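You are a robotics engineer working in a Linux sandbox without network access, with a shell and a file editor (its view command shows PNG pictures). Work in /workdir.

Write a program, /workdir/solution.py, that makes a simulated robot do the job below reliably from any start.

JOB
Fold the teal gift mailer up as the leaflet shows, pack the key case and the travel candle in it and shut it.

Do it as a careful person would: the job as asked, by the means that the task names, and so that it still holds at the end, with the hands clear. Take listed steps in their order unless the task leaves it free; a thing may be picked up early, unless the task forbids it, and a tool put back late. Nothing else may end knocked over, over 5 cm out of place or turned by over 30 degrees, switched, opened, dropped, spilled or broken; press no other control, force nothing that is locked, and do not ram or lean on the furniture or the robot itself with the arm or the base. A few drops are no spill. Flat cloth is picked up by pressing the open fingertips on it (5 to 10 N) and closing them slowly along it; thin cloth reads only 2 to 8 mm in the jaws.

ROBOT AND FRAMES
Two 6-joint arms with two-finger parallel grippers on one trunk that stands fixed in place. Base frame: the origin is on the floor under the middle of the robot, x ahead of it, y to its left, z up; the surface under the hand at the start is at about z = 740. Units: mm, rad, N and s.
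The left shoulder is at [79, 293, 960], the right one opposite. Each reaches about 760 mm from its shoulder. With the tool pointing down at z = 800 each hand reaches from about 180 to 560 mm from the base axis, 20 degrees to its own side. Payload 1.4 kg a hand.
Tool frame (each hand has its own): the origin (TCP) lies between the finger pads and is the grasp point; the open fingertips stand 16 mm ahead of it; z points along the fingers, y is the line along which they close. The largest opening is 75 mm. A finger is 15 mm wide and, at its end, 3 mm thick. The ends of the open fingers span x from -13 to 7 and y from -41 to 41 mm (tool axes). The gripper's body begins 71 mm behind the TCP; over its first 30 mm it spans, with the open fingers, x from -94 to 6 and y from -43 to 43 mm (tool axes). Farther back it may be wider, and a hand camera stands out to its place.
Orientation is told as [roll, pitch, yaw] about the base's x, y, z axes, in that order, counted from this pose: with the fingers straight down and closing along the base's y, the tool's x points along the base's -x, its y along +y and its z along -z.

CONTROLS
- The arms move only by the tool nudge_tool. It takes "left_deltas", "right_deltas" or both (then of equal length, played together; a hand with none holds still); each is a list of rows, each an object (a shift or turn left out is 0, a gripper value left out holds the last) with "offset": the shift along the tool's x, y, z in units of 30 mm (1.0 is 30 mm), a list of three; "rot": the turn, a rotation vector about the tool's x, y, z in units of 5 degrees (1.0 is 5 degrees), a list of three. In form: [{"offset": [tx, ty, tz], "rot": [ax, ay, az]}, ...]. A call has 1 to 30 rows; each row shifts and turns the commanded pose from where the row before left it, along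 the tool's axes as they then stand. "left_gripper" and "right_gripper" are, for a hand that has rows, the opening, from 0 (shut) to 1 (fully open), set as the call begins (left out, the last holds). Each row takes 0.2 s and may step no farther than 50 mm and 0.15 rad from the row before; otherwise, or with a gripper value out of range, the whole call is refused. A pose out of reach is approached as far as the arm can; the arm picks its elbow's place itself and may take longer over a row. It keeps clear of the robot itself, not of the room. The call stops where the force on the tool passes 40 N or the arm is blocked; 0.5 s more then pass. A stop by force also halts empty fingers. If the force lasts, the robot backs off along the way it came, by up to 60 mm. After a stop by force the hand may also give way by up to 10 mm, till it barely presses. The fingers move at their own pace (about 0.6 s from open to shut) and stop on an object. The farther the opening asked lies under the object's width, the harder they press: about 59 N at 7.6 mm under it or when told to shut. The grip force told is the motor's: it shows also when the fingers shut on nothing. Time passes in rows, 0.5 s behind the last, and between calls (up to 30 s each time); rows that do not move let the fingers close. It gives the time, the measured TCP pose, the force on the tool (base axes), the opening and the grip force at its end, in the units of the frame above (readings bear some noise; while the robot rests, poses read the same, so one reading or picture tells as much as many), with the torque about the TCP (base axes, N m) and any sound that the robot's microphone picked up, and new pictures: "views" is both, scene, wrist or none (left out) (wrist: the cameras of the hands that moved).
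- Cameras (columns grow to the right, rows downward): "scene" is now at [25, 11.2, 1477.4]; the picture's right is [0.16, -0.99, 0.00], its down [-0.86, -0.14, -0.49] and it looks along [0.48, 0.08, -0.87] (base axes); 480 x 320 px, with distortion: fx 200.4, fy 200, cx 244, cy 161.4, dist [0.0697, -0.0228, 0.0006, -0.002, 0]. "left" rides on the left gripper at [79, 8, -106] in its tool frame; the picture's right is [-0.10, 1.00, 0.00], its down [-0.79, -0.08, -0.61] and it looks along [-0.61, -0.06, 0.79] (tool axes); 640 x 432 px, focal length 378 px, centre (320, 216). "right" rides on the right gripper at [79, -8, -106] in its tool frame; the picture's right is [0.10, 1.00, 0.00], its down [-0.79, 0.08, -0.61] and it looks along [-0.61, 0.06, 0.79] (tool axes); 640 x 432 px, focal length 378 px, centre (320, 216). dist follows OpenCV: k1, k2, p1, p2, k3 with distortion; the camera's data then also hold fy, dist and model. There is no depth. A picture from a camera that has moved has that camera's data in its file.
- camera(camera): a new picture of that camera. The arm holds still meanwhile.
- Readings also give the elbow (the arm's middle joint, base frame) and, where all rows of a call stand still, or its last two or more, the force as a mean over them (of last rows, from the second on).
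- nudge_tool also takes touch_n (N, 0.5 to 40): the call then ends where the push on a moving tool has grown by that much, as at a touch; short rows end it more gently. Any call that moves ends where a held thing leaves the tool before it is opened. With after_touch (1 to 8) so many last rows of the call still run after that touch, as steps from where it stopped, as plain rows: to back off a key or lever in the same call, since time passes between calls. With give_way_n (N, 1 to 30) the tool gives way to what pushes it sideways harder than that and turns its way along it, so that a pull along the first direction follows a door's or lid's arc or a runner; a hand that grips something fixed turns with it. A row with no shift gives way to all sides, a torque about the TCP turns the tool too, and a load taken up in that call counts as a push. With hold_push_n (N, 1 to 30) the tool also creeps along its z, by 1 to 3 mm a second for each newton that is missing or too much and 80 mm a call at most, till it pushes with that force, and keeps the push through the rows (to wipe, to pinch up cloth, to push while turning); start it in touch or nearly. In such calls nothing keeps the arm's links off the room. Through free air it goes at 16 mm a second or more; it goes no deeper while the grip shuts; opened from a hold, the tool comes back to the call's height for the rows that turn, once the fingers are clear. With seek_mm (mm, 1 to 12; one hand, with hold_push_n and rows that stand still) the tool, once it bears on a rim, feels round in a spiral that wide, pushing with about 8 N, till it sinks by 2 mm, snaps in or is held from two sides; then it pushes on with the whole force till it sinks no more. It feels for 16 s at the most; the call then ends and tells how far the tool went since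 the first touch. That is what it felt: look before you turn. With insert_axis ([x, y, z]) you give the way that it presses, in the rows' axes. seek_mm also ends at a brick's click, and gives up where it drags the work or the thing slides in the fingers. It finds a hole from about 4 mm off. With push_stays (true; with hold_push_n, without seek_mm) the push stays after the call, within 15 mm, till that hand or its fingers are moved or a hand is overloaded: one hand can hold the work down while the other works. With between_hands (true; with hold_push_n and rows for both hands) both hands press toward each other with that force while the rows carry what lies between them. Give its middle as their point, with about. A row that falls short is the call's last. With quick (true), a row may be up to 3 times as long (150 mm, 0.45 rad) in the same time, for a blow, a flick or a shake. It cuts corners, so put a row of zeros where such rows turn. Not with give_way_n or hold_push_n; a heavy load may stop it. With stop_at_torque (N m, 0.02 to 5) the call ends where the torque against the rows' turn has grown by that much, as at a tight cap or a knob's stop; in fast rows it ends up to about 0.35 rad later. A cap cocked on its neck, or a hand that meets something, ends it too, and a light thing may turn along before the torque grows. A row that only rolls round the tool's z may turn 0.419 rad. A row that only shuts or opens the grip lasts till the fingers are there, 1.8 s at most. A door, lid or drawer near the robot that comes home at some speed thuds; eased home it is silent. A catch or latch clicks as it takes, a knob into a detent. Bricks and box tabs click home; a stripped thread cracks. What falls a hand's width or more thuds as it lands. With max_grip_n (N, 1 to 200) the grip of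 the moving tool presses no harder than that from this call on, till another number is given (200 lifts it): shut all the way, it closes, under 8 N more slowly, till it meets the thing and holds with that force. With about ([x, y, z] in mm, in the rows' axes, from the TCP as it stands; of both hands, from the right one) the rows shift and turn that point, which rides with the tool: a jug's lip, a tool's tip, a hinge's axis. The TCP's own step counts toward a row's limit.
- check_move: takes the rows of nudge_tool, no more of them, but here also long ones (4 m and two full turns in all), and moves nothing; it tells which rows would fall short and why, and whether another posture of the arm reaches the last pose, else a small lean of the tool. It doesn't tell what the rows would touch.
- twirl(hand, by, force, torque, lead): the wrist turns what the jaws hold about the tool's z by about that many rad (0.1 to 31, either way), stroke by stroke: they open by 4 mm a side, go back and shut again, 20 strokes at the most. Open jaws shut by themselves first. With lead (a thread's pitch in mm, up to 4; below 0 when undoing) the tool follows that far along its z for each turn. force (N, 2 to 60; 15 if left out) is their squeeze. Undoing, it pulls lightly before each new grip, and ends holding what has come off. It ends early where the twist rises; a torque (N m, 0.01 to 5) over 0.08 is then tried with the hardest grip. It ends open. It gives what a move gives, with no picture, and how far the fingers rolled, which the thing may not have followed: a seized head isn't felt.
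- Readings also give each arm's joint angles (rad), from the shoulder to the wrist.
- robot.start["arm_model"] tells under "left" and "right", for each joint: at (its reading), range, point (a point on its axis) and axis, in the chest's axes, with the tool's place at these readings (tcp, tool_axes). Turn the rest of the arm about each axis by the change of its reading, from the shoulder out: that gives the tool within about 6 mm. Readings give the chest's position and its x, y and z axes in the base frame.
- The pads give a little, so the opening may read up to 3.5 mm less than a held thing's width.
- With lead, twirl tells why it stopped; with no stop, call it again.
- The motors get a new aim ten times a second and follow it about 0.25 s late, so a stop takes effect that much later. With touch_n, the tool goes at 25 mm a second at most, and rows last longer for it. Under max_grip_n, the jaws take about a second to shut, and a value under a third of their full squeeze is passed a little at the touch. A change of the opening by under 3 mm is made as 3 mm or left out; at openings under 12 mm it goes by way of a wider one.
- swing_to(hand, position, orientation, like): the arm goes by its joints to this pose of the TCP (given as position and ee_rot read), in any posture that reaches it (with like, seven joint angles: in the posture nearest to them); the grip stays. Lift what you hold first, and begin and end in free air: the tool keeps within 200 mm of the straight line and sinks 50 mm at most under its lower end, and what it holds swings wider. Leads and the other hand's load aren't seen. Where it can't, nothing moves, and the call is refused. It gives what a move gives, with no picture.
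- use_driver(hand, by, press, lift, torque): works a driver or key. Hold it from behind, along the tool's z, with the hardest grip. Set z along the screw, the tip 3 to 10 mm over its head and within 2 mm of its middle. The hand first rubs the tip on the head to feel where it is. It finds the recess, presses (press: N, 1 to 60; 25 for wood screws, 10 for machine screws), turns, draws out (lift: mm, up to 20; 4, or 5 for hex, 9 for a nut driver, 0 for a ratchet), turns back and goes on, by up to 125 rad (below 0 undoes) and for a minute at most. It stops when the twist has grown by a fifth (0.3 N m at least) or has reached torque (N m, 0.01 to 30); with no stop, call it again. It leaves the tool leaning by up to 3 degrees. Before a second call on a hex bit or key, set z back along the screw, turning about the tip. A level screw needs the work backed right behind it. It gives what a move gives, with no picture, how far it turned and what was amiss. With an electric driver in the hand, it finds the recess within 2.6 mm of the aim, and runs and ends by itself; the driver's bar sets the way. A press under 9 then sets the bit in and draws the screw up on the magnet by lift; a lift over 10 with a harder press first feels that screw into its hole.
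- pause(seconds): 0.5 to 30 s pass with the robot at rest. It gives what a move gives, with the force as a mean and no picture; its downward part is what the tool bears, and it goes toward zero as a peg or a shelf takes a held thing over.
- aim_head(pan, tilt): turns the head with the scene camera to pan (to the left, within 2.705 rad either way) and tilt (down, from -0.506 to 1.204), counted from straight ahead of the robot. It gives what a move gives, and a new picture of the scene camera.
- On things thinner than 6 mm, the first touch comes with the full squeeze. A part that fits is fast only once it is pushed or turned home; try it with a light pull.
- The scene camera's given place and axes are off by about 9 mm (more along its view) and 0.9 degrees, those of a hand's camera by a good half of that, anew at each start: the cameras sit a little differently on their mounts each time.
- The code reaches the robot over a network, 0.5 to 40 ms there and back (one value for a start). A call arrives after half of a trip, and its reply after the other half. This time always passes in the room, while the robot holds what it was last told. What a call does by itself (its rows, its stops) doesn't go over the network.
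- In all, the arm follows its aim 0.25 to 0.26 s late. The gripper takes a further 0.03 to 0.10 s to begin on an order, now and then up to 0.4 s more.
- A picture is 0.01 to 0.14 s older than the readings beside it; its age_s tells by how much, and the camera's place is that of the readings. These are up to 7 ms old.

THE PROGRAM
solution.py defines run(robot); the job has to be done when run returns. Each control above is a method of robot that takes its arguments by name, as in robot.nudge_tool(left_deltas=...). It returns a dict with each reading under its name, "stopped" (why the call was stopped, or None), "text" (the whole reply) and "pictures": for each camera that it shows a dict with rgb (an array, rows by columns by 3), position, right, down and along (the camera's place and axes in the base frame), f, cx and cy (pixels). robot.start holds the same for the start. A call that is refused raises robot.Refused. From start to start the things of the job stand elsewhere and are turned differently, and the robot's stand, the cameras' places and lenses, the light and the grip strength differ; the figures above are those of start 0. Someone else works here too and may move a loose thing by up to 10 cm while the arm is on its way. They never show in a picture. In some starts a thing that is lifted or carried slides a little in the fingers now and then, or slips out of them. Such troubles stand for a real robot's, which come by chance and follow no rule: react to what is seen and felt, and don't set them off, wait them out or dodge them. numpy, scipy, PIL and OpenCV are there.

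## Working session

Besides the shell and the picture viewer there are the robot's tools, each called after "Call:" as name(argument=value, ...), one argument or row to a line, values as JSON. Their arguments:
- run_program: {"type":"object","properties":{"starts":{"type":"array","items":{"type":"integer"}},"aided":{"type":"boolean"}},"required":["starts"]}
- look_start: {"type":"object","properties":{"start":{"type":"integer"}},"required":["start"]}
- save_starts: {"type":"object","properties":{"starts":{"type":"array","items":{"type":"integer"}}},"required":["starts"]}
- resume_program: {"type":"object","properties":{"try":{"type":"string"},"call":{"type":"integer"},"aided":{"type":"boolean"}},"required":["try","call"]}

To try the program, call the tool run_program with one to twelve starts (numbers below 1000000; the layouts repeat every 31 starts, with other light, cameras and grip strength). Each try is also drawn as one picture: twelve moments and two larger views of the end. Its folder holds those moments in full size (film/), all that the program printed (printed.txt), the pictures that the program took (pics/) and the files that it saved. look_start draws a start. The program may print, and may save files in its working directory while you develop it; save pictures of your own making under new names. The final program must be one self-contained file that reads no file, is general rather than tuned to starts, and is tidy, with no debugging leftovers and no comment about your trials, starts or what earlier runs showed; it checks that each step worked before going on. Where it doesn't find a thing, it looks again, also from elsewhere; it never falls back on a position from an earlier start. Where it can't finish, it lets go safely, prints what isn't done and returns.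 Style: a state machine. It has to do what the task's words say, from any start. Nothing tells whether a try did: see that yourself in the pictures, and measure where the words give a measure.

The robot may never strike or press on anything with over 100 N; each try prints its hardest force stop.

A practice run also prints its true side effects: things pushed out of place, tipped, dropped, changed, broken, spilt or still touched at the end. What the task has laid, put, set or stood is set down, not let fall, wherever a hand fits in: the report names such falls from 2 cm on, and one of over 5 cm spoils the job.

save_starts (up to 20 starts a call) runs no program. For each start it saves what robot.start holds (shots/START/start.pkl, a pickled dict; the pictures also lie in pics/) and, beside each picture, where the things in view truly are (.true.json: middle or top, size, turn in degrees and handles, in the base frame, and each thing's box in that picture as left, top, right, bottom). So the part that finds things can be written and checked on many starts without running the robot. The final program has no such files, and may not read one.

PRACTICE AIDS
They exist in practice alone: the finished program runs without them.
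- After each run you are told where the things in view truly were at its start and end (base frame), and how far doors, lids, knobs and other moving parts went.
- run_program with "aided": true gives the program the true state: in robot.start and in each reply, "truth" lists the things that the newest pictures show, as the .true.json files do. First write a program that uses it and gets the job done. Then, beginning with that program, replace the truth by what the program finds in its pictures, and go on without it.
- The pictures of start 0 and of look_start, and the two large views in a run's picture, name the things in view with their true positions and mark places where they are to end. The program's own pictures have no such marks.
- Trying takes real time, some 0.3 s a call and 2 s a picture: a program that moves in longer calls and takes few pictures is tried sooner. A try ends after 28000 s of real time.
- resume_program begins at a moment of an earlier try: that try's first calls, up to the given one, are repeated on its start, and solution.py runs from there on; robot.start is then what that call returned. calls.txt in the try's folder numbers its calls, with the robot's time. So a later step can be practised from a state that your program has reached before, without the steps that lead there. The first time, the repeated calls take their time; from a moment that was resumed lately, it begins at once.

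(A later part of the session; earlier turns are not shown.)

```bash
cd /workdir; ls; ls dev; wc -l dev/*.py; cat dev/x.py; cat dev/mk.sh
```

```text
__pycache__
dev
pics
runs
shots
solution.py
start0
v
dbg.py
dry.py
lay.py
lib_arm.py
lib_geom.py
lib_job.py
lib_see.py
mk.sh
old
show.py
x.py
zoom.py
   77 dev/dbg.py
   87 dev/dry.py
   20 dev/lay.py
  251 dev/lib_arm.py
  195 dev/lib_geom.py
  396 dev/lib_job.py
  169 dev/lib_see.py
   16 dev/show.py
    6 dev/x.py
   10 dev/zoom.py
 1227 total
def experiment(j):
    j.restore('061_start29', 232); j.only = ('li', 'tu', 'wL', 'wR', 'ba')
    j.locate()
    j.shut_lid(j.right)
    j.play(j.lift_off(j.right, 30)); j.trace('off')
    j.play(j.stand_by(j.right)); j.body.pause(3); j.locate(); j.trace('end')
#!/bin/bash
# mk.sh exp.py : library + debug + experiment -> solution.py
cd /workdir; cat dev/lib_geom.py dev/lib_see.py $(ls dev/lib_fit.py 2>/dev/null) dev/lib_arm.py $(ls dev/lib_job.py 2>/dev/null) dev/dbg.py $1 > solution.py; python3 -m py_compile solution.py
```

```bash
cd /workdir; cat dev/lib_geom.py dev/lib_arm.py
```

```text
import re

import numpy as np
import cv2
from scipy.ndimage import map_coordinates
from scipy.optimize import least_squares
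from scipy.spatial.transform import Rotation

# ---------------------------------------------------------------- geometry
# Lengths are in mm and angles in degrees, joint angles of the arms in rad.

TABLE = 740.0
SIDE = {'left': 1, 'right': -1}
DOWN = np.diag([-1.0, 1.0, -1.0])


def vec(*a):
    return np.array(a, float)


def unit(v):
    return v / (np.linalg.norm(v, axis=-1, keepdims=True) + 1e-12)


def turn(v):
    """Rotation matrix of a rotation vector in degrees."""
    return cv2.Rodrigues(np.radians(np.asarray(v, float)))[0]


def turn_of(R):
    return np.degrees(Rotation.from_matrix(R).as_rotvec())


def rot_x(a):
    return turn((a, 0, 0))


def rot_y(a):
    return turn((0, a, 0))


def rot_z(a):
    return turn((0, 0, a))


def wrap(a, period=360.0):
    return (a + period / 2) % period - period / 2


def blend(a, b, t):
    """The pose (and push, if any) that lies the share t of the way from a to b."""
    return (a[0] + (b[0] - a[0]) * t, a[1] @ turn(turn_of(a[1].T @ b[1]) * t),
            *(x + (y - x) * t for x, y in zip(a[2:], b[2:])))


def polar(r, a):
    return vec(r * np.cos(np.radians(a)), r * np.sin(np.radians(a)))


# ---------------------------------------------------------------- arm kinematics

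JOINT_LOW = vec(-2.583, -1.535, 0.45, -1.535, 0.035, -2.059)
JOINT_HIGH = vec(3.019, 2.059, 3.054, 1.535, 3.106, 2.059)


def arm_ik(hand, p, R):
    s = SIDE[hand]
    wrist = p - 44 * R[:, 0] - 166.3 * R[:, 2] - vec(60, 300 * s, 960)
    swing = np.arctan2(wrist[1], wrist[0])
    out = vec(np.cos(swing), np.sin(swing), 0)
    z = R[:, 2]
    lean = np.arcsin(np.clip(z[1] * out[0] - z[0] * out[1], -1, 1))
    pitch = np.arctan2(-z[2], z @ out)
    r, e = wrist @ out - 20 - 74 * np.cos(pitch), wrist[2] + 74 * np.sin(pitch)
    upper, fore, d = 264.0, np.hypot(245, 60), np.hypot(r, e)
    d = min(d, upper + fore - 0.01)
    q2 = np.pi / 2 - np.arctan2(e, r) - np.arccos((upper ** 2 + d ** 2 - fore ** 2) / (2 * upper * d))
    q3 = np.pi - np.arccos((upper ** 2 + fore ** 2 - d ** 2) / (2 * upper * fore)) + np.arctan2(60, 245)
    x0 = -np.sin(pitch) * out - vec(0, 0, np.cos(pitch))
    roll = np.arctan2(np.cross(x0, R[:, 0]) @ z, x0 @ R[:, 0])
    return vec(-s * swing, q2, q3, pitch - q2 - q3 + np.pi / 2, np.pi / 2 + s * lean, -s * roll)


def arm_chain(hand, q, longer=(0, 0, 0)):
    """Shoulder, elbow, wrist, wrist centre and the tool pose at these joint angles."""
    s, a = SIDE[hand], np.degrees(q)
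    R = rot_z(-s * a[0])
    shoulder = vec(60, 300 * s, 960) + 20 * R[:, 0]
    R = R @ rot_y(a[1])
    elbow = shoulder + (264 + longer[0]) * R[:, 2]
    R = R @ rot_y(a[2] - 90)
    wrist = elbow + R @ vec(245 + longer[1], 0, 60)
    R = R @ rot_y(a[3] - 90)
    centre = wrist - (74 + longer[2]) * R[:, 2]
    R = R @ rot_x(s * (a[4] - 90)) @ rot_z(s * a[5]) @ DOWN
    return shoulder, elbow, wrist, centre, (centre + R @ vec(44, 0, 166.3), R)


def reach_margin(hand, p, R):
    q = arm_ik(hand, p, R)
    return float(np.minimum(q - JOINT_LOW, JOINT_HIGH - q).min())


# What separates the read pose from the true one: joint offsets, flex under gravity, link lengths,
# shift and tilt of the arm's foot, shift and turn of the hand. Usual values and their spread:
ERROR_MEAN = np.r_[np.zeros(6), 0.4, -0.5, 1.1, np.zeros(14)]
ERROR_SPREAD = np.r_[0.7, 0.8, 1.0, 2.0, 1.5, 4.0, 0.4, 0.8, 0.4, 1, 1, 0.5, 5, 4, 3, 0.4, 0.4, 0.8, 0.8, 1.2, 0.5, 0.5, 0.3]
BACKLASH = np.radians([0.13, 0.04, 0.03, 0.07, 0.08, 0.05])


def true_pose(hand, q, way, err):
    """The tool's true pose at the read joint angles q, which were reached going this way."""
    q = q + np.radians(err[:6]) - BACKLASH * way
    fore = q[1] + q[2] - np.pi / 2
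    load = np.cumsum([0.25 * np.cos(fore + q[3]), 0.6 * np.cos(fore), 0.9 * np.sin(q[1])])
    q[1:4] += np.radians(err[6:9] * vec(load[2], load[1], 4 * load[0]))
    p, R = arm_chain(hand, q, err[9:12])[-1]
    foot, tilt = vec(60, 300 * SIDE[hand], 960), turn((err[15], err[16], 0))
    return foot + tilt @ (p + R @ err[17:20] - foot) + err[12:15], tilt @ R @ turn(err[20:23])


# ---------------------------------------------------------------- the hand

TIP = 14.6
FINGER_EDGE = np.array([(8.7, 20.2, -48.8), (8.6, 19.1, -46), (8.7, 6.1, -14.9), (6.5, 2.5, TIP),
                        (6.5, 0, TIP), (-6.7, 0, TIP), (-34, 0, -25)])
MOUNT_AXES = {'left': np.array([[-0.0973, -0.7871, -0.6091], [0.9953, -0.0769, -0.0597], [0, -0.612, 0.7909]]),
              'right': np.array([[0.0973, -0.7871, -0.6091], [0.9953, 0.0769, 0.0597], [0, -0.612, 0.7909]])}


def hand_hulls(width):
    """Convex parts of the hand in its tool frame: two pieces a finger, body, wrist and camera."""
    def layer(x0, x1, thick, z):
        return [(x, y, z) for x in (x0, x1) for y in (0, thick)]

    tip, knee, root = layer(-6.7, 6.5, 2.5, TIP), layer(-30, 8.7, 6.1, -15), layer(-80, 9, 21, -49)
    parts = [(np.array(piece) + (0, width / 2, 0)) * (1, s, 1) for s in (1, -1) for piece in (tip + knee, knee + root)]
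    half = max(43.0, width / 2 + 22)
    for xs, ys, zs in (((-94, 9), (-half, half), (-49, -62)), ((-94, 6), (-43, 43), (-62, -101)),
                       ((-76, -12), (-32, 32), (-101, -200)), ((62, 100), (-24, 24), (-98, -135))):
        parts.append(np.array([(x, y, z) for x in xs for y in ys for z in zs], float))
    return parts


# ---------------------------------------------------------------- the mailer
# Its frame: origin on the table under the middle of the floor, x to its right wall, y to its lid.

CARD = 2.6


def mirrored(half):
    return half + [(-x, y) for x, y in half[::-1] if x]


def make_panels():
    """name: (parent, a point of the crease, its axis, outline). The outlines lie in the flat blank."""
    notch = [(10.5 * np.sin(a), -110 + 10.5 * np.cos(a)) for a in np.radians([0, 30, 60, 90])]
    corner = [(49.9 + 22 * np.cos(a), 240.4 + 22 * np.sin(a)) for a in np.radians([0, 22, 45, 68, 90])]
    panels = {
        'floor': (None, (0, 0), (1, 0), mirrored([(88.2, -51.5), (88.2, 51.5)])),
        'front': ('floor', (0, -51.5), (-1, 0), mirrored(notch + [(85, -110), (85, -51.5)])),
        'back': ('floor', (0, 51.5), (1, 0), mirrored([(85, 51.5), (85, 110.4)])),
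        'lid': ('back', (0, 110.4), (1, 0), mirrored([(76.9, 110.4), (76.9, 210.3)])),
        'tuck': ('lid', (0, 210.3), (1, 0), mirrored([(71.9, 210.3)] + corner))}
    ear = [(85, 54.8), (128.5, 54.8), (131.8, 58), (131.8, 92.3), (107, 106.6), (85, 108.1)]
    wing = [(76.9, 113), (84, 113.8), (92, 117.2), (104, 126), (114, 137), (126.3, 155), (126.3, 185.7), (76.9, 203.3)]
    for s in (1, -1):
        for name, parent, x, outline in (
                ('outer', 'floor', 88.2, [(88.2, -52.6), (147.4, -52.6), (147.4, 52.6), (88.2, 52.6)]),
                ('top', ('outer', s), 147.4, [(147.4, -48.6), (154.1, -48.3), (154.1, 48.3), (147.4, 48.6)]),
                ('inner', ('top', s), 154.1, [(154.1, -48.3), (210.4, -45.5), (210.4, 45.5), (154.1, 48.3)]),
                ('front ear', 'front', 85, [(x, -y) for x, y in ear[::-1]]),
                ('back ear', 'back', 85, ear),
                ('wing', 'lid', 76.9, wing)):
            panels[name, s] = (parent, (s * x, 0), (0, -s), [(s * a, b) for a, b in outline[::s]])
    return {n: (parent, vec(*at, CARD / 2), vec(*axis, 0), np.array(outline, float))
            for n, (parent, at, axis, outline) in panels.items()}


PANELS = make_panels()
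CREASES = list(PANELS)[1:]


def panel_frames(angles):
    """For each panel the turn and shift that take it from the flat blank to its folded place."""
    frames = {'floor': (np.eye(3), np.zeros(3))}
    for name in CREASES:
        parent, at, axis, _ = PANELS[name]
        (R, t), fold = frames[parent], turn(axis * angles[name])
        frames[name] = R @ fold, t + R @ (at - fold @ at)
    return frames


def box_frame(place):
    return vec(place[0], place[1], TABLE), rot_z(place[2])


# ---------------------------------------------------------------- moving

class Failure(Exception):
    """A step did not work out."""


JOINT_LAG = np.radians([0.25, 0.7, 0.55, 0.35, 0.3, 0.35])    # how far friction keeps a joint behind its aim
JOINT_STIFFNESS = vec(80, 80, 80, 10, 10, 10) * 1000            # N mm a rad
NO_PUSH = np.zeros(3)


class Arm:
    """One arm: its readings, its calibration and the aim that it was last given."""

    def __init__(self, name, reply):
        self.name, self.side = name, SIDE[name]
        self.err = ERROR_MEAN.copy()
        self.mount = vec(79.47, 7.72 * self.side, -105.76), MOUNT_AXES[name]
        self.way = np.zeros(6)
        self.lead = np.array([-JOINT_LAG, JOINT_LAG])
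        self.update(reply)
        self.sent, self.q_goal = self.read, self.q
        self.goal = (*self.pose(), NO_PUSH)

    def update(self, reply):
        n = self.name
        self.read = vec(*reply[n + '_position']), Rotation.from_euler('xyz', reply[n + '_ee_rot']).as_matrix() @ DOWN
        self.q = arm_ik(n, *self.read)
        self.width, self.force = reply[n + '_width'], vec(*reply[n + '_contact_force'])

    def pose(self):
        return true_pose(self.name, self.q, self.way, self.err)

    def tip(self):
        p, R = self.pose()
        return p + TIP * R[:, 2]

    def path(self, grip=None):
        return Path(self, grip)

    def camera_pose(self, q, way, err=None):
        p, R = true_pose(self.name, q, way, self.err if err is None else err)
        return p + R @ self.mount[0], R @ self.mount[1]

    def joints_for(self, pose):
        """The joint readings at which the tool truly has this pose."""
        p, R = pose[:2]
        for _ in range(3):
            at = true_pose(self.name, arm_ik(self.name, p, R), 0.0, self.err)
            p, R = p + pose[0] - at[0], pose[1] @ at[1].T @ R
        return arm_ik(self.name, p, R)

    def reaches(self, poses, margin=0.05):
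        joints = np.array([self.joints_for(pose) for pose in poses])
        return bool((joints > JOINT_LOW + margin).all() and (joints < JOINT_HIGH - margin).all())

    def jacobian(self, q):
        """How the fingertips move with each joint."""
        tips = [p + TIP * R[:, 2] for p, R in (arm_chain(self.name, q + 1e-4 * e)[-1] for e in np.eye(7, 6))]
        return (np.array(tips[:6]) - tips[6]) / 1e-4

    def lead_now(self):
        return (self.lead[0] * (1 - self.way) + self.lead[1] * (1 + self.way)) / 2 + BACKLASH * self.way

    def felt(self):
        """The force with which the fingertips push, from how far the joints lie behind their aims."""
        torque = (arm_ik(self.name, *self.sent) - self.q - self.lead.mean(0)) * JOINT_STIFFNESS
        doubt = JOINT_LAG * JOINT_STIFFNESS
        return np.linalg.lstsq(self.jacobian(self.q) / doubt[:, None], torque / doubt, rcond=None)[0]

    def aim(self, goal):
        """The pose to command next, so that the tool truly has the goal's pose and push."""
        q, push = self.joints_for(goal), goal[2]
        self.way = np.clip(self.way + (q - self.q_goal) / 0.004, -1, 1)
        self.goal, self.q_goal = goal, q
        strain = self.jacobian(q) @ push / JOINT_STIFFNESS if push.any() else 0.0
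        return arm_chain(self.name, q + self.lead_now() + strain)[-1]

    def row(self, aim):
        (p, R), self.sent = self.sent, aim
        return {'offset': (R.T @ (aim[0] - p) / 30).tolist(), 'rot': (turn_of(R.T @ aim[1]) / 5).tolist()}

    def learn_lag(self):
        """Corrects the lead of each joint that has come to rest off its goal in free air."""
        miss = self.q_goal + BACKLASH * self.way - self.q
        for j in np.flatnonzero(np.abs(miss) > 0.0006):
            if abs(self.way[j]) > 0.5:
                k = int(self.way[j] > 0)
                self.lead[k, j] = np.clip(self.lead[k, j] + miss[j], *np.sort((2 * k - 1) * vec(-1, 3.5) * JOINT_LAG[j]))
            self.way[j] = np.sign(miss[j])


def rows_between(a, b, step, turn_step):
    n = max(np.linalg.norm(b[0] - a[0]) / step, np.linalg.norm(turn_of(a[1].T @ b[1])) / turn_step)
    return max(1, int(np.ceil(n - 1e-6)))


class Path:
    """The goals (position, axes, push) of one arm, one a row, and the opening for its gripper."""

    def __init__(self, arm, grip):
        self.arm, self.grip, self.goals, self.end = arm, grip, [], arm.goal

    def to(self, *goals, step=36.0, turn_step=6.5):
        for goal in goals:
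            n = max(rows_between(self.end, goal, step, turn_step), int(np.ceil(np.linalg.norm(goal[2] - self.end[2]) / 5)))
            n *= not all(np.allclose(a, b) for a, b in zip(self.end, goal))
            self.goals += [blend(self.end, goal, (k + 1) / n) for k in range(n)]
            self.end = goal
        return self

    def shift(self, by, step=36.0):
        """Goes on by this much in the base frame, without pushing."""
        return self.to((self.end[0] + by, self.end[1], NO_PUSH), step=step)

    def over(self, goal, height):
        """Goes to the goal with the fingertips at least this high over the table on the way."""
        def raised(pose):
            return pose[0] + (0, 0, max(0.0, TABLE + height - (pose[0] + TIP * pose[1][:, 2])[2])), pose[1], NO_PUSH

        return self.to(raised(self.end), raised(goal), goal, step=44, turn_step=7.5)

    def push(self, force):
        return self.to((*self.end[:2], vec(*force)))

    def wait(self, rows):
        self.goals += [self.end] * rows
        return self


class Site:
    """A frame on the table for one arm: u runs ahead, w out to the arm's own side and z up."""

    def __init__(self, arm, origin=(0, 0), heading=0.0):
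        self.arm, self.heading = arm, heading
        self.origin, self.axes = vec(*origin[:2], TABLE), rot_z(heading) * (1, arm.side, 1)

    def goal(self, u, w, z, yaw=0.0, lean=0.0, roll=0.0, at=(0, 0), push=(0, 0, 0)):
        """The goal that has the fingertips' point at (toward the camera, outward) at this place.
        With yaw the hand's back turns outward, with roll the fingers point inward, with lean to its back."""
        s = self.arm.side
        R = rot_z(self.heading + s * yaw) @ rot_x(-s * roll) @ rot_y(-lean) @ DOWN
        return self.origin + self.axes @ vec(u, w, z) - R @ vec(at[0], s * at[1], TIP), R, self.axes @ vec(*push)

    def of(self, point):
        return (point - self.origin) @ self.axes

    def tip(self, at=(0, 0)):
        p, R = self.arm.pose()
        return self.of(p + R @ vec(at[0], self.arm.side * at[1], TIP))


class Body:
    """Both arms and the cameras."""

    def __init__(self, robot):
        self.robot = robot
        self.left, self.right = Arm('left', robot.start), Arm('right', robot.start)
        self.arms = (self.left, self.right)
        self.reply, self.clicks = robot.start, 0

    def note(self, reply):
        self.reply = reply
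        self.clicks += 'click' in str(reply.get('heard', ''))
        for arm in self.arms:
            arm.update(reply)
        return reply

    def play(self, *paths, **options):
        """Moves the arms along their paths together."""
        for path in paths:
            path.wait(max(1, *(len(p.goals) for p in paths)) - len(path.goals))
            if not path.arm.reaches(path.goals, 0.0):
                raise Failure('the %s hand does not reach %s' % (path.arm.name, np.round(path.end[0])))
        arms = [path.arm for path in paths]
        aims = [[arm.aim(goal) for arm, goal in zip(arms, goals)] for goals in zip(*(path.goals for path in paths))]
        grips = {path.arm.name + '_gripper': float(np.clip(path.grip / 75.0, 0, 1)) for path in paths if path.grip is not None}
        for _ in range(20):
            played = []
            while aims and len(played) < 30:
                last = played[-1] if played else [arm.sent for arm in arms]
                n = max(rows_between(a, b, 48, 8.3) for a, b in zip(last, aims[0]))
                played.append([blend(a, b, 1 / n) for a, b in zip(last, aims[0])] if n > 1 else aims.pop(0))
            rows = {arm.name + '_deltas': [arm.row(aim) for aim in own] for arm, own in zip(arms, zip(*played))}
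            reply = self.note(self.robot.nudge_tool(**rows, **grips, **options))
            why = reply['stopped'] or ''
            if 'left the tool' in why:
                idle = [arm for arm in self.arms if arm not in arms]
                aims = [row + [arm.sent for arm in idle] for row in played[int(re.search(r'row (\d+)', why)[1]) - 1:] + aims]
                arms = arms + idle
                for arm in arms:
                    arm.sent = arm.read
            elif why or 'out of reach' in reply['text']:
                for arm in self.arms:
                    self.restart(arm, 'now the measured' in why)
                raise Failure(why or re.search(r'.*out of reach.*', reply['text'])[0])
            if not aims:
                return
        raise Failure('the move is stopped again and again')

    def restart(self, arm, aim_is_known):
        """After a move that was cut short, makes the arm's aim and goal the pose in which it stands."""
        arm.sent, arm.q_goal, arm.goal = arm.read, arm.q, (*arm.pose(), NO_PUSH)
        if not aim_is_known:
            position, orientation, joints = (self.reply[arm.name + key] for key in ('_position', '_ee_rot', '_joint angles'))
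            self.note(self.robot.swing_to(hand=arm.name, position=position, orientation=orientation, like=joints))

    def settle(self, *arms, within=0.7, tries=3):
        """Corrects the aims till the tools, free of contact, rest at their goals."""
        for _ in range(tries):
            arms = [arm for arm in arms if np.linalg.norm(arm.tip() - arm.goal[0] - TIP * arm.goal[1][:, 2]) > within]
            if not arms:
                break
            for arm in arms:
                arm.learn_lag()
            self.play(*(arm.path() for arm in arms))

    def pause(self, seconds):
        self.note(self.robot.pause(seconds=seconds))

    def look(self, arm=None):
        name = arm.name if arm else 'scene'
        return View(self.robot.camera(camera=name)['pictures'][name], arm)


# ---------------------------------------------------------------- calibration

def calibrate(sightings, place, guess):
    """Fits both arms' errors and the blank's place to the camera poses seen over the flat blank."""
    arms = list({view.arm: 0 for view, _ in sightings})
    n = len(ERROR_MEAN)
    weights = [np.linalg.cholesky(np.linalg.inv(np.linalg.inv(info + 1e-3 * np.eye(6)) * 2
                                                + np.diag(vec(0.4, 0.4, 0.4, 0.12, 0.12, 0.12) ** 2))).T
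               for _, (_, _, info) in sightings]

    def residual(x):
        origin, axes = box_frame(x[:3])
        errs = {arm: x[3 + n * k:3 + n * (k + 1)] for k, arm in enumerate(arms)}
        r = [(x[:3] - guess) / (25, 25, 4)] + [(e - ERROR_MEAN) / ERROR_SPREAD for e in errs.values()]
        for (view, (pos, R, _)), weight in zip(sightings, weights):
            p, A = view.arm.camera_pose(view.q, view.way, errs[view.arm])
            r.append(weight @ np.r_[axes.T @ (p - origin) - pos, turn_of(axes.T @ A @ R.T)])
        return np.concatenate(r)

    fit = least_squares(residual, np.concatenate([place] + [arm.err for arm in arms]), loss='soft_l1', f_scale=3, max_nfev=8)
    for k, arm in enumerate(arms):
        arm.err = fit.x[3 + n * k:3 + n * (k + 1)]
        arm.goal = (*true_pose(arm.name, arm.q_goal, 0.0, arm.err), arm.goal[2])
    return fit.x[:3], fit.fun[3 + n * len(arms):].reshape(-1, 6)
```

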